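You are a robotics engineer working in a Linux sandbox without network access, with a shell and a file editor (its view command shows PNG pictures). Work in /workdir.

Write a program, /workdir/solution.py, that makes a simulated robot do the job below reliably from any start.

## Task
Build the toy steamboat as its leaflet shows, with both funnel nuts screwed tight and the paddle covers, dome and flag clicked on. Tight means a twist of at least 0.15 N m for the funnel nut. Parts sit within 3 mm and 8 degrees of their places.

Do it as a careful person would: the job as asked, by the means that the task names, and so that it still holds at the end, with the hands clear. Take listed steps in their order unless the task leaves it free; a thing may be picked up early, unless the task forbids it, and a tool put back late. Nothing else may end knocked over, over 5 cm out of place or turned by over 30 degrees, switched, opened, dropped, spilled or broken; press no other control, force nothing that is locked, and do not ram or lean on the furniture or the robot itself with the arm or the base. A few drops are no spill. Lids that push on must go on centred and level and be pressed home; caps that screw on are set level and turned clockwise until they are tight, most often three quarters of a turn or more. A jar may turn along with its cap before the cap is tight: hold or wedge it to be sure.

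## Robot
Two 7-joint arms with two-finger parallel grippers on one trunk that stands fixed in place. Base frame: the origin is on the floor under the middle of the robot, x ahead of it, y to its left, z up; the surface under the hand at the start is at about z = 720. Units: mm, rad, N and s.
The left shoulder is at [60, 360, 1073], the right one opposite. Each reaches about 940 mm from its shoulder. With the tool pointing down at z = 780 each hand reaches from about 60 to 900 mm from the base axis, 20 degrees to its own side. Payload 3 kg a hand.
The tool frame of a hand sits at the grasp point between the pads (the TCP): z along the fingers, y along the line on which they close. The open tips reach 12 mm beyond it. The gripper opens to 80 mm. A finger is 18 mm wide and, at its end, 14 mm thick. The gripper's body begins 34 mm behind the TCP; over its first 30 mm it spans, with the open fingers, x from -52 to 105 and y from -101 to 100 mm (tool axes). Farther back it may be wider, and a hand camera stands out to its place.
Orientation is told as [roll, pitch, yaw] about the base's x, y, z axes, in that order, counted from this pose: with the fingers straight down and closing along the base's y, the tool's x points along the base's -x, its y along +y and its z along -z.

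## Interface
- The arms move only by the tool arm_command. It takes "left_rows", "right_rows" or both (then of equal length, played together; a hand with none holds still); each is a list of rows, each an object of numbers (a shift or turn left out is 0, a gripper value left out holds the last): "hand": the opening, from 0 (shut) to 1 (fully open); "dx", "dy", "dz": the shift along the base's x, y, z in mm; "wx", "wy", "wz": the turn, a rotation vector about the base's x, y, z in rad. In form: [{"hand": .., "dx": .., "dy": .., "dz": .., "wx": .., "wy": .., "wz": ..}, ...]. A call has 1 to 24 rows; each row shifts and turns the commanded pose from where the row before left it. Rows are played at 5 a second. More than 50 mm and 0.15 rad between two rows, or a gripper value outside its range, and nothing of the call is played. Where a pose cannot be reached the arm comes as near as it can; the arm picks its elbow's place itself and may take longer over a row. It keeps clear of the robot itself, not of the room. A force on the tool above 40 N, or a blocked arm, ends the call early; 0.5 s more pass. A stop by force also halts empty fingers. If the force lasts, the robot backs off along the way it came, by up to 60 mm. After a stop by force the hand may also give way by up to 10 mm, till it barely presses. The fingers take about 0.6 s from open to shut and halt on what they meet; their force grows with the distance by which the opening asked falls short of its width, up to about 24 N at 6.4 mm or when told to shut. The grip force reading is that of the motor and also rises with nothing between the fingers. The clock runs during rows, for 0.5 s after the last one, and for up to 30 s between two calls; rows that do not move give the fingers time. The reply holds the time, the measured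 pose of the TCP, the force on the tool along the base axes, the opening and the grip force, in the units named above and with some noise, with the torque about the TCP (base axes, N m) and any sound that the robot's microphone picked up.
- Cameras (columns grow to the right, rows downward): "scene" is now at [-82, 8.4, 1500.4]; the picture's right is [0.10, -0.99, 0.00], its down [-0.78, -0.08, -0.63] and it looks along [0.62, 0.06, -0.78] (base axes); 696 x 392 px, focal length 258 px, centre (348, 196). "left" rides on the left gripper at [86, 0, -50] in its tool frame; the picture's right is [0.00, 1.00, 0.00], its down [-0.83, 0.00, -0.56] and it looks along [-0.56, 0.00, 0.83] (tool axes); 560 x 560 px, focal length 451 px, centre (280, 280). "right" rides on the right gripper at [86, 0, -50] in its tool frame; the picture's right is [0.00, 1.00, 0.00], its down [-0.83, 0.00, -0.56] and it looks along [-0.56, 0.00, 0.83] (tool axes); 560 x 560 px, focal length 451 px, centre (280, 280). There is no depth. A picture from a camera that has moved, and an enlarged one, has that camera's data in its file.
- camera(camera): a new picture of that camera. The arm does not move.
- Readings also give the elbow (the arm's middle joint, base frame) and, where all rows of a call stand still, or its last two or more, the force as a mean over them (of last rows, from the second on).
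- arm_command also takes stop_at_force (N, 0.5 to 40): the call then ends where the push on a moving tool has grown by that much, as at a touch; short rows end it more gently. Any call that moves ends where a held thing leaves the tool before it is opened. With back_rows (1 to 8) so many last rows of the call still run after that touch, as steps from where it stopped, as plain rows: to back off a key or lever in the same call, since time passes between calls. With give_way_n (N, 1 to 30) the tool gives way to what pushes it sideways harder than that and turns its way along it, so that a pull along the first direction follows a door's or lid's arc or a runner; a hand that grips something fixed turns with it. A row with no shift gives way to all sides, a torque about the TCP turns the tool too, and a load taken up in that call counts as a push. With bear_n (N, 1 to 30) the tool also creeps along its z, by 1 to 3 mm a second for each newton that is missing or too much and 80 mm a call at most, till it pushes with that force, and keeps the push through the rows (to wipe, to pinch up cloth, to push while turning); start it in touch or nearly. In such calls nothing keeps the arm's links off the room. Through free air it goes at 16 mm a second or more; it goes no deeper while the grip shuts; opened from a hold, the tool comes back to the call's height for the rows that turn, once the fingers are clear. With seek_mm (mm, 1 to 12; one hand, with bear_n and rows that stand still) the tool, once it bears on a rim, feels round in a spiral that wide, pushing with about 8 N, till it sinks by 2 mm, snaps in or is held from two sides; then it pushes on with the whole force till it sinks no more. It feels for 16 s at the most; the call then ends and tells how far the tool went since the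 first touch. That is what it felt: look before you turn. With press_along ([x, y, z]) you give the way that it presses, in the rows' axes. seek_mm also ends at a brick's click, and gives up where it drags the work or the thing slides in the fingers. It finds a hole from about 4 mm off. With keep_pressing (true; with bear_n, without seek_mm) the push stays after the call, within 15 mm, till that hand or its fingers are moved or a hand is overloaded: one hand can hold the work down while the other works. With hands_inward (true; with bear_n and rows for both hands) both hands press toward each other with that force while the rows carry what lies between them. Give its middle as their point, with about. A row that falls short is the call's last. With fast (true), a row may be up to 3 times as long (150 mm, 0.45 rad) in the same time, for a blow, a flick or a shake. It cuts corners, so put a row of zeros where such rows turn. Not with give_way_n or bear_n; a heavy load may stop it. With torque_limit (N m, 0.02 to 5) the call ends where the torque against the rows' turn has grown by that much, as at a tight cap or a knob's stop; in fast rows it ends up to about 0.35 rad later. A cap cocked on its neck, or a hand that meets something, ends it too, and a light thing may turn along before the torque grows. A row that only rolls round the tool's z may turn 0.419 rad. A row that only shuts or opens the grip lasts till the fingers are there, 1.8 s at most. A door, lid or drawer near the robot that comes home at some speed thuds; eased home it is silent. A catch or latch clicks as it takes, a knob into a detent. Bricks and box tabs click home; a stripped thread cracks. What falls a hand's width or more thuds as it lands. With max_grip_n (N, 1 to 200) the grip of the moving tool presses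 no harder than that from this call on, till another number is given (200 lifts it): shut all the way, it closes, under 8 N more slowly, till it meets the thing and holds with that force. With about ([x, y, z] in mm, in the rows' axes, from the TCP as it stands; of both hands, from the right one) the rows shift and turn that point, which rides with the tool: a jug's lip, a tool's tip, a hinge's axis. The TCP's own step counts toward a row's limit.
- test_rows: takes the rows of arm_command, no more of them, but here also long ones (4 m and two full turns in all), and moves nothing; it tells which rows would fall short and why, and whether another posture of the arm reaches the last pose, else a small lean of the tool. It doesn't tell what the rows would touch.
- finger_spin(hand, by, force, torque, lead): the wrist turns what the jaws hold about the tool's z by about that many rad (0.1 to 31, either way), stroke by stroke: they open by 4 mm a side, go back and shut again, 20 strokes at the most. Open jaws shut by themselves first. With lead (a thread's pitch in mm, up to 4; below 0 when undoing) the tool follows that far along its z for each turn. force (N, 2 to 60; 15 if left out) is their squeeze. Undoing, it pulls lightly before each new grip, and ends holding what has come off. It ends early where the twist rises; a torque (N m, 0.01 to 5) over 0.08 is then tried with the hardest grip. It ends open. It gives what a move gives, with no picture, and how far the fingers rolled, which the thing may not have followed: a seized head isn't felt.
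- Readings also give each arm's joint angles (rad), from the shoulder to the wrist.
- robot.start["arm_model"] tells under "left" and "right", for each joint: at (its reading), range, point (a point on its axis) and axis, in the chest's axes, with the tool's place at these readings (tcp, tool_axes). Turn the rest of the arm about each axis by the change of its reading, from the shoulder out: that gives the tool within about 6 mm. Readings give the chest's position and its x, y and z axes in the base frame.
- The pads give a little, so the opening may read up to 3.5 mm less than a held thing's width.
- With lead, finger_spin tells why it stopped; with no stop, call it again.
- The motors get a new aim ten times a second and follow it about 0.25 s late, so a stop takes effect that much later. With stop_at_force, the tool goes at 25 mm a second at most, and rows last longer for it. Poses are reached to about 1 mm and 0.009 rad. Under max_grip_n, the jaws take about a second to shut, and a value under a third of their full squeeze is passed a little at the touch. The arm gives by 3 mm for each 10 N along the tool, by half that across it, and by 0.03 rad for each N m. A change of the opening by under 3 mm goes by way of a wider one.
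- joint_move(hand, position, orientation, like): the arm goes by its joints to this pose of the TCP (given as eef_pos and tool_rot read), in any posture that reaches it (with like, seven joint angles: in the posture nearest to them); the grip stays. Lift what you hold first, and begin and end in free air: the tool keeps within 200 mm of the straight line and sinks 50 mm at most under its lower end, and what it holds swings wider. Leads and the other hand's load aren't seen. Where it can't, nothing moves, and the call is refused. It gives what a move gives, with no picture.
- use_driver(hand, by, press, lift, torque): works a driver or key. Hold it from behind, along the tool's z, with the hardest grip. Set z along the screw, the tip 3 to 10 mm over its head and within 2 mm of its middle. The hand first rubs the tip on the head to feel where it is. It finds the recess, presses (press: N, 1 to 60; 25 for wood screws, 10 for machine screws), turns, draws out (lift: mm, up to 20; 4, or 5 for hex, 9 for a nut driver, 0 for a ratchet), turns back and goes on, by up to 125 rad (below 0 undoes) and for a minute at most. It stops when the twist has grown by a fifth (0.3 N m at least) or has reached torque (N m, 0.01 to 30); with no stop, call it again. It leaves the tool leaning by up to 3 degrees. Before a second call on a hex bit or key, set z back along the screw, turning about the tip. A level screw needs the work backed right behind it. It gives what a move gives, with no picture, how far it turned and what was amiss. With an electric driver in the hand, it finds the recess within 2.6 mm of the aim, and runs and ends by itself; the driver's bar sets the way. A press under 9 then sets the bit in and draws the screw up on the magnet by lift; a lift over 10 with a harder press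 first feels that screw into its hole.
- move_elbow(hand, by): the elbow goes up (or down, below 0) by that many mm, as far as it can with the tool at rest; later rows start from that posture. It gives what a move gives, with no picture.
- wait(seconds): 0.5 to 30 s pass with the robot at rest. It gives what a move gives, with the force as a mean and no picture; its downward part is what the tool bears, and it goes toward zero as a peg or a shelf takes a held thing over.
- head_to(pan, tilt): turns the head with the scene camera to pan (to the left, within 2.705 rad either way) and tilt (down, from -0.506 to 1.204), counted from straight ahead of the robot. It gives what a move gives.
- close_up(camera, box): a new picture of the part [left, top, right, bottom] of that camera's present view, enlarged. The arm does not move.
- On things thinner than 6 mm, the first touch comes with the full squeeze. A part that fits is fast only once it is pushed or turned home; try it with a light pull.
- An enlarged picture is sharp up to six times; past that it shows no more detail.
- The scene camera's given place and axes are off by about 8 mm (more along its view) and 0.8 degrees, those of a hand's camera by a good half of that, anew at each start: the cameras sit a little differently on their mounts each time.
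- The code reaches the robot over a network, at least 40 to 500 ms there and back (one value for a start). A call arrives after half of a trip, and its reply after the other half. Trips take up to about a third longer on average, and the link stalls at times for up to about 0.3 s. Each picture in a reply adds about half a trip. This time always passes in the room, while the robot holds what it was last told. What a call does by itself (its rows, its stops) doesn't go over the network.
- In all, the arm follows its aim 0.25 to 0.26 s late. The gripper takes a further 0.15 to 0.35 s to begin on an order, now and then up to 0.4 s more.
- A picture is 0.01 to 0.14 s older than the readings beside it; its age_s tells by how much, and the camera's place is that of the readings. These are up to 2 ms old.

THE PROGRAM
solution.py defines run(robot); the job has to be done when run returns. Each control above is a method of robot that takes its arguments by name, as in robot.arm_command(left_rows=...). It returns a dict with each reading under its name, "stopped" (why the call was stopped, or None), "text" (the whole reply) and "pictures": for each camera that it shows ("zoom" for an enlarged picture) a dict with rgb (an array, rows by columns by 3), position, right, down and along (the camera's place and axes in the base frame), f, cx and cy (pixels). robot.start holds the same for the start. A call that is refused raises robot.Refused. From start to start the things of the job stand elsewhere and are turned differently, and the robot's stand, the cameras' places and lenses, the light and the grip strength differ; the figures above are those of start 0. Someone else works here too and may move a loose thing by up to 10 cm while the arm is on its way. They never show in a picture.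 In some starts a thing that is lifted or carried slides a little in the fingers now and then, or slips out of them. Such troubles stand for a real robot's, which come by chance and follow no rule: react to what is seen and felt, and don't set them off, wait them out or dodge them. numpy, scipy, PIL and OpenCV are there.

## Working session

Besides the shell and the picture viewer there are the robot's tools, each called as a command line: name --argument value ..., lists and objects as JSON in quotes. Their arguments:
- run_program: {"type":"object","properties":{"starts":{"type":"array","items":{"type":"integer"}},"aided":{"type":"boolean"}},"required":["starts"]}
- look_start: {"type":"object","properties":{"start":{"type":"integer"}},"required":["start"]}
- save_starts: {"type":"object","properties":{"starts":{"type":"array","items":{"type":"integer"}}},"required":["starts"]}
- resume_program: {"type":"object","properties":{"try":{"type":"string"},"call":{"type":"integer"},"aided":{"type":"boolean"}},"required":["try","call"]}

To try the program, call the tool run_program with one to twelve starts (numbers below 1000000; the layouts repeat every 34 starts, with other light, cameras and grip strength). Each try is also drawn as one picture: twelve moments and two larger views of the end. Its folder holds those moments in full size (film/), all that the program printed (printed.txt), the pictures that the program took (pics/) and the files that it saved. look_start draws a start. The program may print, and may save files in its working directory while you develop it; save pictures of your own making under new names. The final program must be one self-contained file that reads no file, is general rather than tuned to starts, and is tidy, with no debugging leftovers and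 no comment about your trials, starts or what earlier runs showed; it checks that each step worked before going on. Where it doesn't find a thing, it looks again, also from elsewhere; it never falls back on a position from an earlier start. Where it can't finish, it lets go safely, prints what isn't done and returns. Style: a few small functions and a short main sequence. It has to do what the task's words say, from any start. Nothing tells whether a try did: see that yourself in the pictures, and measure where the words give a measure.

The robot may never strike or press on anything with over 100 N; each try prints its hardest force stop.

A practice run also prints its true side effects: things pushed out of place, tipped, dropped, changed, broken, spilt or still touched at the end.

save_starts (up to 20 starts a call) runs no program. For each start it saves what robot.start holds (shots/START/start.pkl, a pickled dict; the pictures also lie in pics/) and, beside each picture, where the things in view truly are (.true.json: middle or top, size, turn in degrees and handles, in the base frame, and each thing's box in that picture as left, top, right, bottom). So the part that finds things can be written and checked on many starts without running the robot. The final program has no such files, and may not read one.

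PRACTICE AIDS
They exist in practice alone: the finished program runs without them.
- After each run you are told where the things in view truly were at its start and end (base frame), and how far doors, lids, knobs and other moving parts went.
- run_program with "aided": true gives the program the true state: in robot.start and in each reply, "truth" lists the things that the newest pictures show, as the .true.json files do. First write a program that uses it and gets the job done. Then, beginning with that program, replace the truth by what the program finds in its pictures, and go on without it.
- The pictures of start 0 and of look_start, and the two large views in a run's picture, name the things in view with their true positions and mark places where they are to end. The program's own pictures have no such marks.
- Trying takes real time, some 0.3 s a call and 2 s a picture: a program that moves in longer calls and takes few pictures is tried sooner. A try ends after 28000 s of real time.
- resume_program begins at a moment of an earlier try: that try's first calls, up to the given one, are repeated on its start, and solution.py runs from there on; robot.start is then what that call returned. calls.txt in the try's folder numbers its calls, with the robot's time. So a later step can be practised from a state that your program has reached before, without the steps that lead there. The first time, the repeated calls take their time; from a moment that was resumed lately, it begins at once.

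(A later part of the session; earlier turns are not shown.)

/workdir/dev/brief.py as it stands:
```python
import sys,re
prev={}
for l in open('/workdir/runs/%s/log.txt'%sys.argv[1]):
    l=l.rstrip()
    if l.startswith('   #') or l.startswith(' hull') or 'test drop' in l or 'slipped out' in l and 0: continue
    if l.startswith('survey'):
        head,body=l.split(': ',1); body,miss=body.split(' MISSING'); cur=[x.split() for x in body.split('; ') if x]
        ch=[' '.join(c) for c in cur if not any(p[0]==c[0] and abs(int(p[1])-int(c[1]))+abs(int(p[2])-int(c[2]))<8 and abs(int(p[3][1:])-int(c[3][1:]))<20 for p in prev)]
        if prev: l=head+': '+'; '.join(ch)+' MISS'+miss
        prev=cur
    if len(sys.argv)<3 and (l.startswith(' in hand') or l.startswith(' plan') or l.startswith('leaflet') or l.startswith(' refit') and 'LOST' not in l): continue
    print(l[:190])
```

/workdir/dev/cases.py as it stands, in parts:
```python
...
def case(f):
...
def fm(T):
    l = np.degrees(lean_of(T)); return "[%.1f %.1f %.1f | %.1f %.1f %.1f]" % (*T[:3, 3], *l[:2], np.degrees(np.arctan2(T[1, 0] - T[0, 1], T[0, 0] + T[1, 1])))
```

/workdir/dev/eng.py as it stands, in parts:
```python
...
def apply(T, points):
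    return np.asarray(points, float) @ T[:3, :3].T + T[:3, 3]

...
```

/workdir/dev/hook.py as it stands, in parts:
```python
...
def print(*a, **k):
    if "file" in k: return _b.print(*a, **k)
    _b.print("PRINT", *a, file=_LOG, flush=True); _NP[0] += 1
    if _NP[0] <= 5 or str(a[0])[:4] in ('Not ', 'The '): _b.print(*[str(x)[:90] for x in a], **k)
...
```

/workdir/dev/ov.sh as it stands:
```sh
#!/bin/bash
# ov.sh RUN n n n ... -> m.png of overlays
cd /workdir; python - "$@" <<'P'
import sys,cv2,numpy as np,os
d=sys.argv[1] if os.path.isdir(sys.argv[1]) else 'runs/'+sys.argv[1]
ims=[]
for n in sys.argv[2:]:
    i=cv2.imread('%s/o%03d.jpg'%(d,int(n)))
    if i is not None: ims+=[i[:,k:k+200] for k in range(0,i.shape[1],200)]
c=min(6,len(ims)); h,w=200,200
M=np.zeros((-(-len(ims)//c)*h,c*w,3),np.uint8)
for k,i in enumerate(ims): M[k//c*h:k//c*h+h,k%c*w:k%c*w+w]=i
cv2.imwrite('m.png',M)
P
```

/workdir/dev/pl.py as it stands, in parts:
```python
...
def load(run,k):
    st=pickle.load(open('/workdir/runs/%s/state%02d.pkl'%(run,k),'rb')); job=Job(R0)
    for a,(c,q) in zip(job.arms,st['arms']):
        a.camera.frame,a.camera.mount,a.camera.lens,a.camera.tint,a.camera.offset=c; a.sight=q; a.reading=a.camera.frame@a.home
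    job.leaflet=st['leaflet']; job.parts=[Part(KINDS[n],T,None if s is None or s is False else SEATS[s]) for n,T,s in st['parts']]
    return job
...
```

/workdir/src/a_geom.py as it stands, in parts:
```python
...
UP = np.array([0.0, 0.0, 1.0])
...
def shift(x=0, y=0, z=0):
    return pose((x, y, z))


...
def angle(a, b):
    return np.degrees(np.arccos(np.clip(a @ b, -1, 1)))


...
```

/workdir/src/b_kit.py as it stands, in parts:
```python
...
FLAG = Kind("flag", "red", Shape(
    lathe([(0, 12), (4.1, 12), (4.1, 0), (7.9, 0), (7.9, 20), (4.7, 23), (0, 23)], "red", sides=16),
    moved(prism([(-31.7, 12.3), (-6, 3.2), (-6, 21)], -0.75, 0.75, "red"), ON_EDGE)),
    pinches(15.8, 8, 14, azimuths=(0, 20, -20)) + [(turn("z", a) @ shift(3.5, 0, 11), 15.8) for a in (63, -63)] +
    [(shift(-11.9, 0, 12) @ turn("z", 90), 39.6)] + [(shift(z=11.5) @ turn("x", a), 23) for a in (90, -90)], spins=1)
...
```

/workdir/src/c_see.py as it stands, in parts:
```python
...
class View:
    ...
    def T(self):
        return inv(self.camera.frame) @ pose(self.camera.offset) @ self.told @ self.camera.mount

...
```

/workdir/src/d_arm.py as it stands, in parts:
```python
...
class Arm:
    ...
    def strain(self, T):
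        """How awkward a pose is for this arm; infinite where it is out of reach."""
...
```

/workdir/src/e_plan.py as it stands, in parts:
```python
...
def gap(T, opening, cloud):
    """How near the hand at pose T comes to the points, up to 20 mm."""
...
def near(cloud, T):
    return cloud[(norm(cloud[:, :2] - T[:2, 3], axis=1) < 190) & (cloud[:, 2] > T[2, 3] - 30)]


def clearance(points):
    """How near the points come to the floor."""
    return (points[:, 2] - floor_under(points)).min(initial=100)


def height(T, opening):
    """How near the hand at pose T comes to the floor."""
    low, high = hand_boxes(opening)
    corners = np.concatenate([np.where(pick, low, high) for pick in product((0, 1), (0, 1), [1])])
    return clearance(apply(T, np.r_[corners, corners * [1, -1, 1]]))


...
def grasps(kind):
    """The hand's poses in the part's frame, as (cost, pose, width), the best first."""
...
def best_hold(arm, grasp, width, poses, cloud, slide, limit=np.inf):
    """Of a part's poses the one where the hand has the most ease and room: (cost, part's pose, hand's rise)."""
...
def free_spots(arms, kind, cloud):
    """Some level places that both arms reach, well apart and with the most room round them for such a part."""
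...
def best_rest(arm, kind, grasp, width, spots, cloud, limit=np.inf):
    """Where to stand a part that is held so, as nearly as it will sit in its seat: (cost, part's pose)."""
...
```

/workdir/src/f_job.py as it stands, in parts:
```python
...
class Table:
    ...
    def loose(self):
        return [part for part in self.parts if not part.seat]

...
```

```bash
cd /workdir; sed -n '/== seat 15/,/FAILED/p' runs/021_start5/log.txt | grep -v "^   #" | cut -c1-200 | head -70
```

```text
== seat 15 flag after call 714 cpu 255
 plan flag seat  left take [276.9 -267.0 -27.9 | 0.6 0.1 -93] put [174.9 3.0 81.8 | -0.0 -0.0 1] w16 0.5s
 refit flag  [277.1 -265.7 -43.7 | 2.6 0.8 -92] moved 1.0 sup 0.58 sc 0.90 0.85 img 61
 plan flag seat  left take [277.3 -266.4 -27.6 | 2.6 0.8 -92] put [174.9 3.0 81.8 | -0.0 -0.0 1] w16 0.1s
TEST DRAG flag [ 277.7 -254.4  -31.6]
  dragged to [ 232.7 -254.4  -31.6]
 plan flag seat  left take [232.3 -266.4 -27.6 | 2.6 0.8 -92] put [174.9 3.0 81.8 | -0.0 -0.0 1] w16 0.1s
 refit flag  [276.5 -265.0 -36.3 | 1.9 -90.0 -95] moved 32.2 sup 0.57 sc 0.84 0.88 img 62
 plan flag seat  NONE 0.2s
 plan flag aside  left take [264.3 -254.3 -23.8 | 6.5 0.1 1] put [-213.2 -15.0 -14.8 | -29.0 -50.2 150] w40 7.9s
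 refit flag  [276.6 -265.0 -36.6 | 1.5 -90.0 -95] moved 0.6 sup 0.56 sc 0.87 0.87 img 63
 plan flag seat  NONE 0.2s
 plan flag aside  left take [264.4 -254.2 -23.9 | 6.1 0.1 1] put [-213.2 -15.0 -14.8 | -29.0 -50.2 150] w40 7.8s
 plan flag seat  right take [-201.3 -21.9 -14.3 | 16.0 27.6 150] put [163.0 2.8 85.8 | -0.0 -0.0 91] w40 0.2s
 refit flag  [-201.6 -11.0 -28.5 | 71.5 54.6 50] moved 12.2 sup 0.58 sc 0.86 0.84 img 64
 plan flag seat  NONE 0.4s
 plan flag aside  left take [-195.9 -21.1 -19.3 | 7.4 -9.7 37] put [-199.1 -9.0 -19.0 | -0.0 0.0 60] w23 6.1s
 refit flag  [-201.5 -12.0 -28.0 | 71.2 55.0 50] moved 1.3 sup 0.60 sc 0.88 0.87 img 65
 plan flag seat  NONE 0.4s
 plan flag aside  left take [-195.8 -22.1 -19.3 | 7.6 -9.8 38] put [-198.8 -9.6 -19.0 | 0.0 -0.0 30] w23 5.9s
 plan flag seat  right take [-207.0 -20.1 -18.7 | 22.3 13.1 120] put [162.9 11.0 81.4 | -64.0 -1.2 91] w40 0.5s
 refit flag  [-206.0 -0.9 -28.3 | 78.2 44.5 42] moved 4.2 sup 0.58 sc 0.80 0.85 img 66
 plan flag seat  NONE 0.3s
 plan flag aside  left take [-201.8 -11.8 -19.3 | 6.3 -11.0 30] put [-199.1 -9.0 -19.0 | 0.0 -0.0 60] w23 5.7s
 refit flag  [-206.0 -1.8 -28.1 | 77.8 45.2 42] moved 1.2 sup 0.60 sc 0.82 0.87 img 67
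 plan flag seat  NONE 0.3s
 plan flag aside  left take [-201.7 -12.6 -19.3 | 5.8 -10.0 30] put [-198.8 -9.6 -19.0 | 0.0 0.0 30] w23 5.3s
 plan flag seat  right take [-206.2 -18.5 -18.7 | 22.4 12.7 120] put [162.9 11.0 81.4 | -64.0 -1.2 91] w40 0.6s
 refit flag  [-205.2 1.1 -28.3 | 78.4 44.3 42] moved 4.2 sup 0.60 sc 0.79 0.87 img 68
 plan flag seat  NONE 0.3s
 plan flag aside  left take [-201.1 -9.8 -19.3 | 6.2 -11.0 29] put [-199.1 -9.0 -19.0 | -0.0 -0.0 60] w23 5.7s
 refit flag  [-205.2 -0.1 -28.0 | 78.1 44.8 42] moved 1.5 sup 0.60 sc 0.86 0.87 img 69
 plan flag seat  NONE 0.4s
 plan flag aside  left take [-200.9 -10.9 -19.3 | 5.9 -10.4 30] put [-198.8 -9.6 -19.0 | -0.0 -0.0 30] w23 5.1s
 plan flag seat  right take [-207.2 -19.3 -18.8 | 22.5 13.1 120] put [162.9 11.0 81.4 | -64.0 -1.2 91] w40 0.5s
 refit flag  [-206.3 0.4 -28.6 | 78.4 44.2 42] moved 4.5 sup 0.57 sc 0.79 0.86 img 70
 plan flag seat  NONE 0.3s
 plan flag aside  left take [-202.1 -10.5 -19.3 | 6.1 -10.8 29] put [-199.1 -9.0 -19.0 | 0.0 -0.0 60] w23 5.5s
 refit flag  [-206.1 -1.0 -28.0 | 78.0 44.9 42] moved 1.6 sup 0.60 sc 0.85 0.87 img 71
 plan flag seat  NONE 0.4s
 plan flag aside  left take [-201.8 -11.8 -19.3 | 5.9 -10.2 30] put [-198.8 -9.6 -19.0 | -0.0 0.0 30] w23 5.7s
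 plan flag seat  right take [-208.6 -18.4 -18.3 | 22.2 13.2 120] put [162.9 11.0 81.4 | -64.0 -1.2 91] w40 0.5s
 refit flag  [-207.6 1.0 -28.7 | 78.3 44.3 42] moved 4.9 sup 0.59 sc 0.79 0.86 img 72
 plan flag seat  NONE 0.3s
 plan flag aside  left take [-203.5 -9.9 -19.3 | 6.2 -10.9 30] put [-199.1 -9.0 -19.0 | 0.0 0.0 60] w23 5.1s
 refit flag  [-207.5 -0.1 -28.1 | 78.0 44.9 42] moved 1.4 sup 0.60 sc 0.86 0.88 img 73
 plan flag seat  NONE 0.3s
 plan flag aside  left take [-203.2 -10.9 -19.3 | 5.8 -10.1 30] put [-198.8 -9.6 -19.0 | 0.0 0.0 30] w23 5.3s
 plan flag seat  right take [-207.3 -19.4 -18.5 | 22.7 12.8 120] put [162.9 12.0 81.4 | -64.0 -1.2 91] w40 0.5s
 refit flag  [-206.2 0.3 -28.6 | 78.0 45.0 43] moved 3.8 sup 0.59 sc 0.78 0.87 img 74
 plan flag seat  NONE 0.3s
 plan flag aside  left take [-202.0 -10.5 -19.3 | 6.3 -10.9 30] put [-199.1 -9.0 -19.0 | -0.0 0.0 60] w23 5.3s
 refit flag  [-206.2 -1.1 -27.9 | 77.5 45.7 42] moved 1.6 sup 0.62 sc 0.85 0.84 img 75
 plan flag seat  NONE 0.4s
 plan flag aside  left take [-201.7 -11.8 -19.3 | 5.7 -9.7 31] put [-198.8 -9.6 -19.0 | -0.0 0.0 30] w23 5.0s
 plan flag seat  right take [-206.7 -19.7 -18.8 | 22.7 13.4 120] put [162.9 11.0 81.3 | -64.0 -1.2 91] w40 0.5s
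 refit flag  [-205.5 -0.0 -28.3 | 78.7 43.6 42] moved 4.3 sup 0.59 sc 0.78 0.82 img 76
 plan flag seat  NONE 0.4s
 plan flag aside  left take [-201.5 -10.9 -19.3 | 6.2 -11.1 29] put [-199.1 -9.0 -19.0 | -0.0 -0.0 60] w23 5.5s
 refit flag  [-205.4 -0.9 -28.2 | 78.5 44.1 42] moved 1.4 sup 0.60 sc 0.86 0.88 img 77
 plan flag seat  NONE 0.4s
 plan flag aside  left take [-201.2 -11.8 -19.3 | 6.0 -10.6 29] put [-198.8 -9.6 -19.0 | -0.0 0.0 30] w23 5.6s
 plan flag seat  right take [-206.4 -18.8 -18.7 | 22.5 13.2 120] put [162.9 11.0 81.4 | -64.0 -1.2 91] w40 0.5s
 refit flag  [-205.5 0.7 -28.5 | 77.9 45.0 43] moved 4.4 sup 0.58 sc 0.78 0.88 img 78
 plan flag seat  NONE 0.3s
 plan flag aside  left take [-201.2 -10.1 -19.3 | 6.3 -10.9 30] put [-199.1 -9.0 -19.0 | 0.0 0.0 60] w23 5.4s
 refit flag  [-205.5 -0.7 -27.8 | 77.5 45.8 42] moved 1.5 sup 0.60 sc 0.82 0.88 img 79
 plan flag seat  NONE 0.4s
 plan flag aside  left take [-201.0 -11.4 -19.3 | 5.7 -9.7 31] put [-198.8 -9.6 -19.0 | 0.0 0.0 30] w23 4.5s
 plan flag seat  right take [-206.7 -19.5 -18.6 | 22.3 13.4 120] put [162.9 11.0 81.4 | -64.0 -1.2 91] w40 0.5s
```

```bash
cd /workdir; dev/ov.sh 021_start5 61 62 63 64 65 66 67 68 69 70 71 72
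```

```text
(no output)
```

View /workdir/m.png

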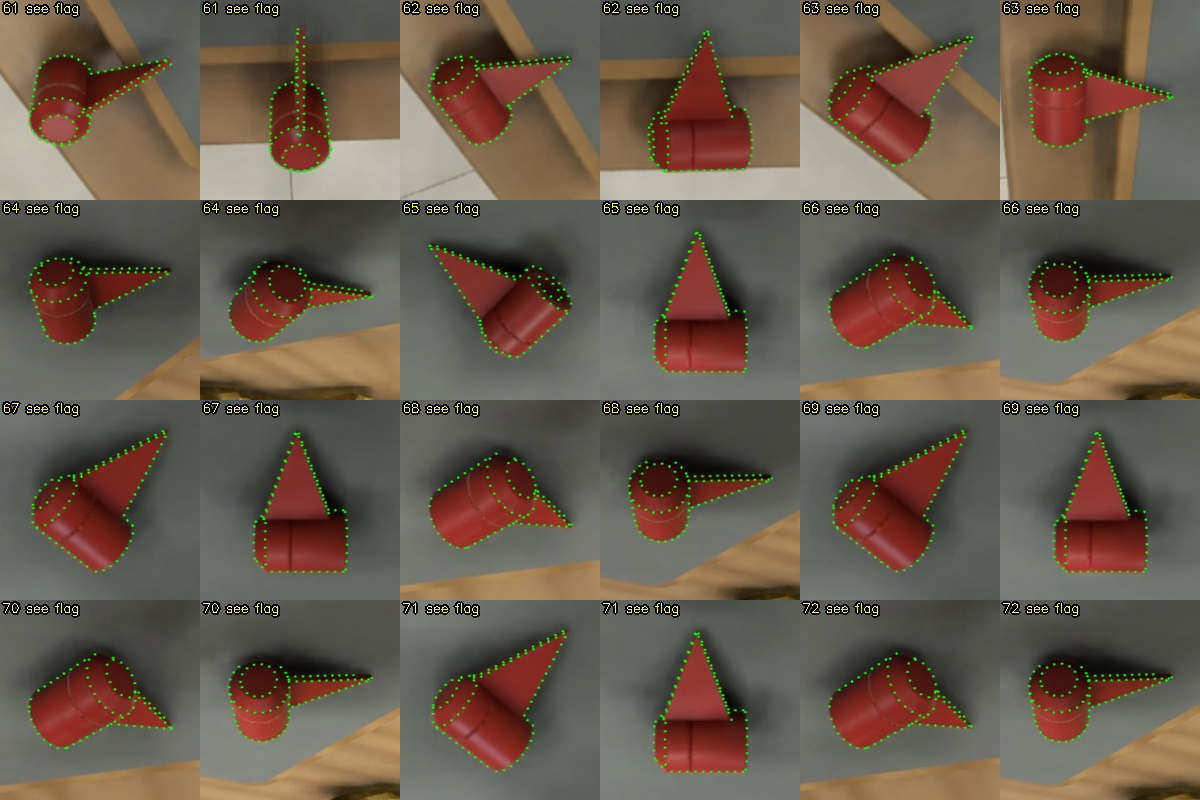

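```bash
cd /workdir; export OMP_NUM_THREADS=1; cat > /tmp/t18.py <<'P'
exec(open('/workdir/dev/pl.py').read())
job=load('021_start5',15); p=[p for p in job.loose() if p.kind is FLAG][0]
p.T=case('/workdir/runs/021_start5/case067.pkl')['out']; print(fm(p.T), p.T[2,:3], clearance(apply(p.T,FLAG.shape.corners)))
sunk=-clearance(apply(p.T,FLAG.shape.corners)); p.T=shift(z=max(sunk,0))@p.T
cloud=job.cloud(p); spots=free_spots(job.arms,FLAG,cloud); print(spots,[a.sight for a in job.arms])
for cost,g,w in grasps(FLAG):
    H=p.T@g
    if angle(UP,H[:3,2])>66: continue
    for arm in job.arms:
        take,start,rise=best_hold(arm,g,w,[p.T],near(cloud,p.T),4)
        s='%.1f w%.0f %s %s strain %.1f y%.2f h %.1f gap %.1f take %.1f'%(cost,w,arm.side[0],fm(H),arm.strain(H),H[2,1],height(shift(z=4)@H,w+5),gap(H,w+5,cloud),take)
        if start is not None:
            c,e=best_rest(arm,FLAG,inv(start)@shift(z=rise)@start@g,w,spots,cloud); s+=' rest %.1f t%.0f'%(c,angle(UP,e[:3,2])) if e is not None else ' no rest'
        print(s)
P
python /tmp/t18.py; for s in 11 13; do sed -n '/== seat 15/,/== seat 16/p' runs/021_start$s/log.txt | grep -v "^   #" | cut -c1-200; done
```

```text
[-206.0 -1.8 -28.1 | 77.8 45.2 41.8] [ 0.2   0.98 -0.  ] -0.9256049856474533
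[array([-340., -210.,  -44.]), array([ 160., -150.,  -35.]), array([-100., -170.,  -35.]), array([-200.,  -10.,  -35.]), array([240., -90., -35.])] [np.float64(0.6355015521608154), np.float64(0.5958772710116133)]
2.9 w16 r [-194.9 -10.3 -23.9 | 14.1 64.1 98.4] strain inf y0.85 h -62.2 gap 0.0 take inf
2.9 w16 l [-194.9 -10.3 -23.9 | 14.1 64.1 98.4] strain inf y0.85 h -62.2 gap 0.0 take inf
2.9 w16 r [-194.9 -10.3 -23.9 | 14.1 64.1 -81.6] strain inf y-0.85 h -62.2 gap 0.0 take inf
2.9 w16 l [-194.9 -10.3 -23.9 | 14.1 64.1 -81.6] strain inf y-0.85 h -62.2 gap 0.0 take inf
3.0 w23 r [-201.7 -12.6 -19.3 | 5.8 -10.0 30.2] strain 2.9 y0.00 h 6.1 gap 12.0 take 3.1 rest 15.3 t90
3.0 w23 l [-201.7 -12.6 -19.3 | 5.8 -10.0 30.2] strain 0.4 y0.00 h 6.1 gap 12.0 take 0.6 rest 15.3 t90
3.0 w23 r [-201.7 -12.6 -19.3 | 5.8 -10.0 -149.8] strain 1.8 y-0.00 h 6.1 gap 12.0 take 1.9 rest 15.3 t90
3.0 w23 l [-201.7 -12.6 -19.3 | 5.8 -10.0 -149.8] strain inf y-0.00 h 6.1 gap 12.0 take inf
3.5 w16 r [-195.0 -8.7 -23.4 | -0.4 61.9 105.5] strain inf y0.85 h -66.6 gap 0.0 take inf
3.5 w16 l [-195.0 -8.7 -23.4 | -0.4 61.9 105.5] strain inf y0.85 h -66.6 gap 0.0 take inf
3.5 w16 r [-195.0 -8.7 -23.4 | -0.4 61.9 -74.5] strain inf y-0.85 h -66.6 gap 0.0 take inf
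3.5 w16 l [-195.0 -8.7 -23.4 | -0.4 61.9 -74.5] strain inf y-0.85 h -66.6 gap 0.0 take inf
3.6 w23 r [-200.2 -11.8 -19.2 | -0.2 0.3 30.2] strain 2.4 y0.00 h 7.8 gap 20.0 take 2.5 rest 15.3 t90
3.6 w23 l [-200.2 -11.8 -19.2 | -0.2 0.3 30.2] strain 0.2 y0.00 h 7.8 gap 20.0 take 0.3 rest 15.3 t90
3.6 w23 r [-203.0 -13.4 -19.8 | 11.9 -20.4 -149.8] strain 2.4 y-0.00 h 4.6 gap 3.3 take 3.0 rest 15.3 t90
3.6 w23 l [-203.0 -13.4 -19.8 | 11.9 -20.4 -149.8] strain inf y-0.00 h 4.6 gap 3.3 take inf
3.6 w23 r [-203.0 -13.4 -19.8 | 11.9 -20.4 30.2] strain 3.6 y0.00 h 4.6 gap 3.3 take 4.2 rest 15.3 t90
3.6 w23 l [-203.0 -13.4 -19.8 | 11.9 -20.4 30.2] strain 0.6 y0.00 h 4.6 gap 3.3 take 1.2 rest 15.3 t90
3.6 w23 r [-200.2 -11.8 -19.2 | -0.2 0.3 -149.8] strain 1.3 y-0.00 h 7.8 gap 20.0 take 1.4 rest 15.3 t90
3.6 w23 l [-200.2 -11.8 -19.2 | -0.2 0.3 -149.8] strain inf y-0.00 h 7.8 gap 20.0 take inf
3.6 w40 r [-207.0 -24.7 -26.3 | 59.5 27.5 127.6] strain 1.4 y-0.20 h -64.8 gap 0.0 take inf
3.6 w40 l [-207.0 -24.7 -26.3 | 59.5 27.5 127.6] strain 1.7 y-0.20 h -64.8 gap 0.0 take inf
3.6 w40 r [-207.0 -24.7 -26.3 | 59.5 27.5 -52.4] strain 1.7 y0.20 h -20.2 gap 0.0 take inf
3.6 w40 l [-207.0 -24.7 -26.3 | 59.5 27.5 -52.4] strain 1.4 y0.20 h -20.2 gap 0.0 take inf
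3.8 w16 r [-191.9 -15.5 -23.9 | 14.1 64.1 98.4] strain inf y0.85 h -62.2 gap 0.0 take inf
3.8 w16 l [-191.9 -15.5 -23.9 | 14.1 64.1 98.4] strain inf y0.85 h -62.2 gap 0.0 take inf
3.8 w16 r [-191.9 -15.5 -23.9 | 14.1 64.1 -81.6] strain inf y-0.85 h -62.2 gap 0.0 take inf
3.8 w16 l [-191.9 -15.5 -23.9 | 14.1 64.1 -81.6] strain inf y-0.85 h -62.2 gap 0.0 take inf
4.2 w16 r [-195.4 -7.0 -23.1 | -15.3 57.3 112.9] strain inf y0.85 h -56.5 gap 0.0 take inf
4.2 w16 l [-195.4 -7.0 -23.1 | -15.3 57.3 112.9] strain inf y0.85 h -56.5 gap 0.0 take inf
4.2 w16 r [-195.4 -7.0 -23.1 | -15.3 57.3 -67.1] strain inf y-0.85 h -56.5 gap 0.0 take inf
4.2 w16 l [-195.4 -7.0 -23.1 | -15.3 57.3 -67.1] strain inf y-0.85 h -56.5 gap 0.0 take inf
4.2 w23 r [-198.7 -10.9 -19.4 | -6.7 11.6 30.2] strain 2.3 y0.00 h 5.9 gap 20.0 take 2.4 rest 15.3 t90
4.2 w23 l [-198.7 -10.9 -19.4 | -6.7 11.6 30.2] strain 0.5 y0.00 h 5.9 gap 20.0 take 0.5 rest 15.3 t90
4.2 w23 r [-204.4 -14.2 -20.7 | 18.4 -31.7 -149.8] strain inf y-0.00 h 3.3 gap 0.0 take inf
4.2 w23 l [-204.4 -14.2 -20.7 | 18.4 -31.7 -149.8] strain inf y-0.00 h 3.3 gap 0.0 take inf
4.2 w23 r [-204.4 -14.2 -20.7 | 18.4 -31.7 30.2] strain inf y0.00 h 2.8 gap 0.0 take inf
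4.2 w23 l [-204.4 -14.2 -20.7 | 18.4 -31.7 30.2] strain 0.9 y0.00 h 2.8 gap 0.0 take inf
4.2 w23 r [-198.7 -10.9 -19.4 | -6.7 11.6 -149.8] strain 1.3 y-0.00 h 5.9 gap 3.5 take 1.8 rest 15.3 t90
4.2 w23 l [-198.7 -10.9 -19.4 | -6.7 11.6 -149.8] strain inf y-0.00 h 5.9 gap 3.5 take inf
4.4 w16 r [-191.9 -13.9 -23.4 | -0.4 61.9 105.5] strain inf y0.85 h -66.6 gap 0.0 take inf
4.4 w16 l [-191.9 -13.9 -23.4 | -0.4 61.9 105.5] strain inf y0.85 h -66.6 gap 0.0 take inf
4.4 w16 r [-191.9 -13.9 -23.4 | -0.4 61.9 -74.5] strain inf y-0.85 h -66.6 gap 0.0 take inf
4.4 w16 l [-191.9 -13.9 -23.4 | -0.4 61.9 -74.5] strain inf y-0.85 h -66.6 gap 0.0 take inf
4.4 w40 r [-207.9 -23.9 -24.5 | 47.7 17.9 125.6] strain 1.1 y-0.20 h -37.8 gap 0.0 take inf
4.4 w40 l [-207.9 -23.9 -24.5 | 47.7 17.9 125.6] strain 1.4 y-0.20 h -37.8 gap 0.0 take inf
4.4 w40 r [-207.9 -23.9 -24.5 | 47.7 17.9 -54.4] strain 1.4 y0.20 h -7.1 gap 0.0 take inf
4.4 w40 l [-207.9 -23.9 -24.5 | 47.7 17.9 -54.4] strain 1.1 y0.20 h -7.1 gap 0.0 take inf
4.8 w16 r [-196.1 -5.3 -23.0 | -29.3 50.5 120.2] strain inf y0.85 h -51.0 gap 0.0 take inf
4.8 w16 l [-196.1 -5.3 -23.0 | -29.3 50.5 120.2] strain inf y0.85 h -51.0 gap 0.0 take inf
4.8 w16 r [-196.1 -5.3 -23.0 | -29.3 50.5 -59.8] strain inf y-0.85 h -51.0 gap 0.0 take inf
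4.8 w16 l [-196.1 -5.3 -23.0 | -29.3 50.5 -59.8] strain inf y-0.85 h -51.0 gap 0.0 take inf
5.0 w40 r [-208.7 -23.0 -23.4 | 38.0 10.7 124.2] strain 0.9 y-0.20 h -13.9 gap 6.3 take inf
5.0 w40 l [-208.7 -23.0 -23.4 | 38.0 10.7 124.2] strain 1.2 y-0.20 h -13.9 gap 6.3 take inf
5.0 w40 r [-208.7 -23.0 -23.4 | 38.0 10.7 -55.8] strain 1.2 y0.20 h -6.4 gap 0.5 take inf
5.0 w40 l [-208.7 -23.0 -23.4 | 38.0 10.7 -55.8] strain 1.0 y0.20 h -6.4 gap 0.5 take inf
5.0 w23 r [-197.0 -9.9 -20.1 | -14.3 24.5 30.2] strain 2.3 y0.00 h 4.0 gap 13.5 take 2.7 rest 15.3 t90
5.0 w23 l [-197.0 -9.9 -20.1 | -14.3 24.5 30.2] strain 0.7 y0.00 h 4.0 gap 13.5 take 1.1 rest 15.3 t90
5.0 w23 r [-205.7 -14.9 -22.2 | 25.9 -44.6 -149.8] strain inf y-0.00 h 2.3 gap 0.0 take inf
5.0 w23 l [-205.7 -14.9 -22.2 | 25.9 -44.6 -149.8] strain inf y-0.00 h 2.3 gap 0.0 take inf
5.0 w23 r [-205.7 -14.9 -22.2 | 25.9 -44.6 30.2] strain inf y0.00 h -27.7 gap 0.0 take inf
5.0 w23 l [-205.7 -14.9 -22.2 | 25.9 -44.6 30.2] strain 1.1 y0.00 h -27.7 gap 0.0 take inf
5.0 w23 r [-197.0 -9.9 -20.1 | -14.3 24.5 -149.8] strain 1.5 y-0.00 h -23.9 gap 0.0 take inf
5.0 w23 l [-197.0 -9.9 -20.1 | -14.3 24.5 -149.8] strain inf y-0.00 h -23.9 gap 0.0 take inf
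5.0 w16 r [-192.4 -12.2 -23.1 | -15.3 57.3 112.9] strain inf y0.85 h -56.5 gap 0.0 take inf
5.0 w16 l [-192.4 -12.2 -23.1 | -15.3 57.3 112.9] strain inf y0.85 h -56.5 gap 0.0 take inf
5.0 w16 r [-192.4 -12.2 -23.1 | -15.3 57.3 -67.1] strain inf y-0.85 h -56.5 gap 0.0 take inf
5.0 w16 l [-192.4 -12.2 -23.1 | -15.3 57.3 -67.1] strain inf y-0.85 h -56.5 gap 0.0 take inf
5.6 w40 r [-209.6 -21.8 -22.5 | 28.1 3.8 122.9] strain 0.8 y-0.20 h -5.3 gap 3.2 take inf
5.6 w40 l [-209.6 -21.8 -22.5 | 28.1 3.8 122.9] strain 0.9 y-0.20 h -5.3 gap 3.2 take inf
5.6 w40 r [-209.6 -21.8 -22.5 | 28.1 3.8 -57.1] strain 1.1 y0.20 h -5.3 gap 14.4 take inf
5.6 w40 l [-209.6 -21.8 -22.5 | 28.1 3.8 -57.1] strain 0.8 y0.20 h -5.3 gap 14.4 take inf
5.6 w23 r [-195.8 -9.2 -21.1 | -20.3 34.9 30.2] strain 2.5 y0.00 h 3.0 gap 0.0 take inf
5.6 w23 l [-195.8 -9.2 -21.1 | -20.3 34.9 30.2] strain 0.9 y0.00 h 3.0 gap 0.0 take inf
5.6 w23 r [-206.5 -15.4 -23.6 | 32.0 -55.0 -149.8] strain inf y-0.00 h -13.2 gap 0.0 take inf
5.6 w23 l [-206.5 -15.4 -23.6 | 32.0 -55.0 -149.8] strain inf y-0.00 h -13.2 gap 0.0 take inf
5.6 w23 r [-206.5 -15.4 -23.6 | 32.0 -55.0 30.2] strain inf y0.00 h -49.7 gap 0.0 take inf
5.6 w23 l [-206.5 -15.4 -23.6 | 32.0 -55.0 30.2] strain 1.3 y0.00 h -49.7 gap 0.0 take inf
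5.6 w23 r [-195.8 -9.2 -21.1 | -20.3 34.9 -149.8] strain 1.7 y-0.00 h -49.1 gap 0.0 take inf
5.6 w23 l [-195.8 -9.2 -21.1 | -20.3 34.9 -149.8] strain inf y-0.00 h -49.1 gap 0.0 take inf
5.7 w16 r [-197.0 -11.4 -16.3 | 3.8 19.7 118.4] strain 0.7 y0.27 h -10.7 gap 0.0 take inf
5.7 w16 l [-197.0 -11.4 -16.3 | 3.8 19.7 118.4] strain 0.8 y0.27 h -10.7 gap 0.0 take inf
5.7 w16 r [-197.0 -11.4 -16.3 | 3.8 19.7 -61.6] strain 1.1 y-0.27 h -10.7 gap 0.0 take inf
5.7 w16 l [-197.0 -11.4 -16.3 | 3.8 19.7 -61.6] strain 0.7 y-0.27 h -10.7 gap 0.0 take inf
5.7 w16 r [-193.1 -10.5 -23.0 | -29.3 50.5 120.2] strain inf y0.85 h -51.0 gap 0.0 take inf
5.7 w16 l [-193.1 -10.5 -23.0 | -29.3 50.5 120.2] strain inf y0.85 h -51.0 gap 0.0 take inf
5.7 w16 r [-193.1 -10.5 -23.0 | -29.3 50.5 -59.8] strain inf y-0.85 h -51.0 gap 0.0 take inf
5.7 w16 l [-193.1 -10.5 -23.0 | -29.3 50.5 -59.8] strain inf y-0.85 h -51.0 gap 0.0 take inf
6.1 w16 r [-198.5 -2.6 -23.4 | -53.6 31.0 134.9] strain inf y0.85 h -57.9 gap 0.0 take inf
6.1 w16 l [-198.5 -2.6 -23.4 | -53.6 31.0 134.9] strain inf y0.85 h -57.9 gap 0.0 take inf
6.1 w16 r [-198.5 -2.6 -23.4 | -53.6 31.0 -45.1] strain inf y-0.85 h -57.9 gap 0.0 take inf
6.1 w16 l [-198.5 -2.6 -23.4 | -53.6 31.0 -45.1] strain inf y-0.85 h -57.9 gap 0.0 take inf
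6.2 w23 r [-194.8 -8.6 -22.3 | -26.3 45.3 30.2] strain 2.7 y0.00 h 1.1 gap 0.0 take inf
6.2 w23 l [-194.8 -8.6 -22.3 | -26.3 45.3 30.2] strain 1.2 y0.00 h 1.1 gap 0.0 take inf
6.2 w23 r [-194.8 -8.6 -22.3 | -26.3 45.3 -149.8] strain 2.0 y-0.00 h -73.1 gap 0.0 take inf
6.2 w23 l [-194.8 -8.6 -22.3 | -26.3 45.3 -149.8] strain inf y-0.00 h -73.1 gap 0.0 take inf
6.2 w40 r [-210.5 -20.4 -21.9 | 17.1 -3.3 121.5] strain 1.2 y-0.20 h -3.7 gap 3.4 take inf
6.2 w40 l [-210.5 -20.4 -21.9 | 17.1 -3.3 121.5] strain 0.7 y-0.20 h -3.7 gap 3.4 take inf
6.2 w40 r [-210.5 -20.4 -21.9 | 17.1 -3.3 -58.5] strain 1.5 y0.20 h -3.7 gap 20.0 take inf
6.2 w40 l [-210.5 -20.4 -21.9 | 17.1 -3.3 -58.5] strain 0.6 y0.20 h -3.7 gap 20.0 take inf
6.3 w16 r [-197.9 -9.8 -16.1 | -7.7 13.3 120.2] strain 1.3 y0.27 h -5.3 gap 0.0 take inf
6.3 w16 l [-197.9 -9.8 -16.1 | -7.7 13.3 120.2] strain 0.7 y0.27 h -5.3 gap 0.0 take inf
6.3 w16 r [-197.9 -9.8 -16.1 | -7.7 13.3 -59.8] strain 1.8 y-0.27 h -5.3 gap 0.0 take inf
6.3 w16 l [-197.9 -9.8 -16.1 | -7.7 13.3 -59.8] strain 0.6 y-0.27 h -5.3 gap 0.0 take inf
6.8 w23 r [-194.0 -8.1 -23.8 | -32.9 56.5 30.2] strain 3.1 y0.00 h -21.5 gap 0.0 take inf
6.8 w23 l [-194.0 -8.1 -23.8 | -32.9 56.5 30.2] strain 2.2 y0.00 h -21.5 gap 0.0 take inf
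6.8 w23 r [-194.0 -8.1 -23.8 | -32.9 56.5 -149.8] strain 2.4 y-0.00 h -61.7 gap 0.0 take inf
6.8 w23 l [-194.0 -8.1 -23.8 | -32.9 56.5 -149.8] strain inf y-0.00 h -61.7 gap 0.0 take inf
6.9 w40 r [-211.5 -18.9 -21.7 | 5.8 -10.0 120.2] strain 1.8 y-0.20 h -1.8 gap 20.0 take inf
6.9 w40 l [-211.5 -18.9 -21.7 | 5.8 -10.0 120.2] strain 0.6 y-0.20 h -1.8 gap 20.0 take inf
6.9 w40 r [-211.5 -18.9 -21.7 | 5.8 -10.0 -59.8] strain 2.2 y0.20 h -1.8 gap 20.0 take inf
6.9 w40 l [-211.5 -18.9 -21.7 | 5.8 -10.0 -59.8] strain 0.6 y0.20 h -1.8 gap 20.0 take inf
7.0 w16 r [-195.5 -7.8 -23.4 | -53.6 31.0 134.9] strain inf y0.85 h -57.9 gap 0.0 take inf
7.0 w16 l [-195.5 -7.8 -23.4 | -53.6 31.0 134.9] strain inf y0.85 h -57.9 gap 0.0 take inf
7.0 w16 r [-195.5 -7.8 -23.4 | -53.6 31.0 -45.1] strain inf y-0.85 h -57.9 gap 0.0 take inf
7.0 w16 l [-195.5 -7.8 -23.4 | -53.6 31.0 -45.1] strain inf y-0.85 h -57.9 gap 0.0 take inf
8.2 w40 r [-213.1 -15.8 -22.5 | -17.2 -22.5 117.5] strain inf y-0.20 h -5.3 gap 20.0 take inf
8.2 w40 l [-213.1 -15.8 -22.5 | -17.2 -22.5 117.5] strain 0.8 y-0.20 h -5.3 gap 20.0 take inf
8.2 w40 r [-213.1 -15.8 -22.5 | -17.2 -22.5 -62.5] strain inf y0.20 h -5.3 gap 20.0 take inf
8.2 w40 l [-213.1 -15.8 -22.5 | -17.2 -22.5 -62.5] strain 0.9 y0.20 h -5.3 gap 20.0 take inf
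8.5 w23 r [-194.8 -8.6 -22.3 | -26.3 45.3 -149.8] strain 2.0 y-0.00 h -73.1 gap 0.0 take inf
8.5 w23 l [-194.8 -8.6 -22.3 | -26.3 45.3 -149.8] strain inf y-0.00 h -73.1 gap 0.0 take inf
8.5 w23 r [-194.8 -8.6 -22.3 | -26.3 45.3 30.2] strain 2.7 y0.00 h 1.1 gap 0.0 take inf
8.5 w23 l [-194.8 -8.6 -22.3 | -26.3 45.3 30.2] strain 1.2 y0.00 h 1.1 gap 0.0 take inf
9.0 w40 r [-213.8 -14.0 -23.7 | -31.8 -29.4 115.7] strain inf y-0.20 h -6.7 gap 20.0 take inf
9.0 w40 l [-213.8 -14.0 -23.7 | -31.8 -29.4 115.7] strain 1.0 y-0.20 h -6.7 gap 20.0 take inf
9.0 w40 r [-213.8 -14.0 -23.7 | -31.8 -29.4 -64.3] strain inf y0.20 h -13.0 gap 20.0 take inf
9.0 w40 l [-213.8 -14.0 -23.7 | -31.8 -29.4 -64.3] strain 1.2 y0.20 h -13.0 gap 20.0 take inf
9.3 w23 r [-196.2 -9.4 -20.7 | -18.3 31.5 -149.8] strain 1.6 y-0.00 h -40.7 gap 0.0 take inf
9.3 w23 l [-196.2 -9.4 -20.7 | -18.3 31.5 -149.8] strain inf y-0.00 h -40.7 gap 0.0 take inf
9.3 w23 r [-206.2 -15.2 -23.1 | 30.0 -51.5 30.2] strain inf y0.00 h -42.7 gap 0.0 take inf
9.3 w23 l [-206.2 -15.2 -23.1 | 30.0 -51.5 30.2] strain 1.2 y0.00 h -42.7 gap 0.0 take inf
9.3 w23 r [-206.2 -15.2 -23.1 | 30.0 -51.5 -149.8] strain inf y-0.00 h 0.8 gap 0.0 take inf
9.3 w23 l [-206.2 -15.2 -23.1 | 30.0 -51.5 -149.8] strain inf y-0.00 h 0.8 gap 0.0 take inf
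9.3 w23 r [-196.2 -9.4 -20.7 | -18.3 31.5 30.2] strain 2.4 y0.00 h 3.3 gap 0.0 take inf
9.3 w23 l [-196.2 -9.4 -20.7 | -18.3 31.5 30.2] strain 0.9 y0.00 h 3.3 gap 0.0 take inf
9.9 w40 r [-214.3 -12.5 -25.6 | -48.6 -36.3 113.4] strain inf y-0.20 h -10.7 gap 20.0 take inf
9.9 w40 l [-214.3 -12.5 -25.6 | -48.6 -36.3 113.4] strain 1.3 y-0.20 h -10.7 gap 20.0 take inf
9.9 w40 r [-214.3 -12.5 -25.6 | -48.6 -36.3 -66.6] strain inf y0.20 h -53.4 gap 20.0 take inf
9.9 w40 l [-214.3 -12.5 -25.6 | -48.6 -36.3 -66.6] strain 1.5 y0.20 h -53.4 gap 20.0 take inf
10.2 w23 r [-198.1 -10.5 -19.6 | -9.2 15.9 -149.8] strain 1.4 y-0.00 h -2.8 gap 0.0 take inf
10.2 w23 l [-198.1 -10.5 -19.6 | -9.2 15.9 -149.8] strain inf y-0.00 h -2.8 gap 0.0 take inf
10.2 w23 r [-204.9 -14.5 -21.2 | 20.9 -36.0 30.2] strain inf y0.00 h -7.6 gap 0.0 take inf
10.2 w23 l [-204.9 -14.5 -21.2 | 20.9 -36.0 30.2] strain 0.9 y0.00 h -7.6 gap 0.0 take inf
10.2 w23 r [-204.9 -14.5 -21.2 | 20.9 -36.0 -149.8] strain inf y-0.00 h 2.9 gap 0.0 take inf
10.2 w23 l [-204.9 -14.5 -21.2 | 20.9 -36.0 -149.8] strain inf y-0.00 h 2.9 gap 0.0 take inf
10.2 w23 r [-198.1 -10.5 -19.6 | -9.2 15.9 30.2] strain 2.3 y0.00 h 5.2 gap 20.0 take 2.4 rest 15.3 t90
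10.2 w23 l [-198.1 -10.5 -19.6 | -9.2 15.9 30.2] strain 0.6 y0.00 h 5.2 gap 20.0 take 0.6 rest 15.3 t90
== seat 15 flag after call 637 cpu 294
 plan flag seat  NONE 0.4s
 plan flag aside  NONE 0.1s
 refit flag  [333.2 -12.8 -36.1 | 1.2 90.0 102] moved 4.2 sup 0.59 sc 0.87 0.75 img 56
 plan flag seat  NONE 0.1s
 plan flag aside  right take [346.1 -10.1 -23.1 | -13.9 13.3 178] put [253.1 -200.6 -16.0 | 50.2 -29.0 -120] w16 1.1s
 refit flag  [333.3 -12.8 -36.2 | 1.5 90.0 102] moved 0.2 sup 0.57 sc 0.88 0.83 img 57
 plan flag seat  NONE 0.1s
 plan flag aside  right take [346.1 -10.4 -23.0 | -13.2 13.3 177] put [253.1 -200.5 -16.0 | 50.2 -29.0 -120] w16 1.0s
 plan flag seat  right take [259.7 -187.1 -14.8 | -16.5 9.3 -163] put [175.3 3.5 84.0 | 0.0 -0.0 21] w16 0.2s
 refit flag  [257.3 -191.5 -34.9 | -0.0 -0.0 176] moved 3.6 sup 0.57 sc 0.84 0.85 img 58
 plan flag seat  right take [257.3 -191.5 -18.9 | -0.0 -0.0 -164] put [175.1 3.0 82.1 | 0.0 -0.0 21] w16 0.1s
 refit flag  [257.0 -191.5 -34.8 | -0.0 -0.0 176] moved 0.2 sup 0.59 sc 0.86 0.80 img 59
 plan flag seat  right take [257.0 -191.5 -18.8 | -0.0 -0.0 -164] put [175.1 3.0 82.1 | 0.0 -0.0 21] w16 0.1s
 in hand flag slip [0.3 0.3 1.1 | 0.1 -0.0 0] sup 0.56 sc 0.69 img 60
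 hull 2.2 0.3 0.1 1.04
 hull 1.6 -0.1 0.1 1.14
 INSPECT flag OK off [-0.2 -0.1  1.4] astray 0.53 sup 0.55 sc 0.73 0.91 img 61
== seat 16 orange lifebuoy after call 709 cpu 307
== seat 15 flag after call 500 cpu 143
 plan flag seat  NONE 0.3s
 plan flag aside  right take [258.3 113.6 -21.9 | -13.8 15.3 -78] put [229.2 -156.5 -14.0 | 26.0 -45.0 -150] w16 1.2s
 refit flag  [255.5 100.6 -36.0 | -89.3 -11.1 -5] moved 1.4 sup 0.57 sc 0.89 0.85 img 46
 plan flag seat  NONE 0.1s
 plan flag aside  right take [256.7 113.7 -23.0 | -14.8 12.5 -81] put [230.0 -156.5 -14.4 | 26.0 -45.0 -150] w16 1.3s
 plan flag seat  right take [243.5 -149.6 -11.7 | -12.5 21.6 93] put [174.9 1.1 87.8 | 0.0 -0.0 -180] w16 0.1s
 refit flag  [234.7 -153.9 -35.8 | -0.0 -0.0 -92] moved 4.0 sup 0.61 sc 0.77 0.83 img 47
 plan flag seat  right take [234.7 -153.9 -19.0 | -0.0 -0.0 88] put [174.9 1.1 81.8 | 0.0 -0.0 -180] w16 0.0s
 refit flag  [234.6 -154.0 -35.1 | -0.0 0.0 -92] moved 0.2 sup 0.62 sc 0.86 0.90 img 48
 plan flag seat  right take [234.6 -154.0 -19.0 | -0.0 0.0 88] put [174.9 1.1 81.8 | 0.0 -0.0 -180] w16 0.1s
 in hand flag slip [0.4 -0.2 0.5 | 0.1 -0.6 3] sup 0.54 sc 0.70 img 49
 hull 1.5 0.3 -0.2 0.15
 hull 1.4 -0.1 -0.2 0.34
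 INSPECT flag OK off [ 0.2 -0.5  0.6] astray 0.31 sup 0.53 sc 0.73 0.82 img 50
== seat 16 orange lifebuoy after call 562 cpu 155
```

```bash
cd /workdir; python dev/brief.py 021_start11 | grep -v INSPECT | cut -c1-400 | head -40; grep "^survey 0" runs/021_start11/log.txt; grep leaflet runs/021_start11/log.txt
```

```text
survey 0: cabin 30 -133 t0; roof 34 -217 t0; wheelhouse -76 -150 t1; cover -172 36 t0; cover -329 -114 t2; wheel -210 -208 t91; wheel -210 -128 t90; dome 275 -255 t34; funnel -345 -216 t0; f
== seat 0 ballast after call 48 cpu 46
PRINT the ballast is not in sight
survey 1: nut 50 -79 t97; ballast 304 198 t0 MISS []
== seat 1 paddle wheel after call 90 cpu 88
== seat 2 paddle wheel after call 121 cpu 94
== seat 3 paddle cover after call 150 cpu 100
== seat 4 paddle cover after call 177 cpu 106
== seat 5 cabin after call 211 cpu 111
== seat 6 roof after call 255 cpu 125
== seat 7 funnel after call 287 cpu 132
== seat 8 funnel after call 319 cpu 138
== seat 9 funnel nut after call 349 cpu 144
 refit funnel nut LOST [43.2 -79.2 -18.5 | -0.3 97.1 90] moved 0.0 sup 0.05 sc 0.07 0.12 img 30
 refit funnel nut LOST [43.2 -79.2 -18.5 | -0.3 97.1 90] moved 0.0 sup 0.07 sc 0.07 0.12 0.11 img 31
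PRINT the funnel nut is no longer where it was
survey 32:  MISS ['funnel nut']
== seat 10 funnel nut after call 406 cpu 201
PRINT the funnel nut is not in sight
survey 36:  MISS ['funnel nut']
PRINT the funnel nut is not in sight
survey 37:  MISS ['funnel nut']
PRINT the funnel nut is not in sight
survey 38: dome 274 -250 t0; nut -65 -262 t3 MISS []
== seat 11 wheelhouse after call 498 cpu 267
== seat 12 duck after call 530 cpu 275
== seat 13 mast after call 570 cpu 281
== seat 14 dome after call 598 cpu 286
== seat 15 flag after call 637 cpu 294
== seat 16 orange lifebuoy after call 709 cpu 307
== seat 17 white lifebuoy after call 742 cpu 324
== seat 18 purple lifebuoy after call 774 cpu 334
PRINT The steamboat is built.
end cpu 348
survey 0: cabin 30 -133 t0; roof 34 -217 t0; wheelhouse -76 -150 t1; cover -172 36 t0; cover -329 -114 t2; wheel -210 -208 t91; wheel -210 -128 t90; dome 275 -255 t34; funnel -345 -216 t0; funnel -291 50 t0; duck 443 -81 t0; nut 244 41 t0; mast 286 52 t0; orange 408 -23 t0; white  237 -60 t0; purple 323 -68 t0; flag 345 -24 t88 MISSING ['funnel nut', 'ballast']
leaflet [-68.4 155.1 -43.9 | 0.0 0.1 -1] calib right 0.61 [628.0 145.6 764.5 | 0.1 0.0 -90] [ 1.5 -2.   1.5] 1.0001 [1.07, 1.05, 1.11]
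leaflet [-68.4 155.1 -43.9 | 0.0 0.1 -1] calib left 0.65 [628.0 145.3 763.9 | -0.1 0.0 -90] [-0.7 -2.1 -0.8] 0.9996 [0.93, 0.92, 1.04]
```

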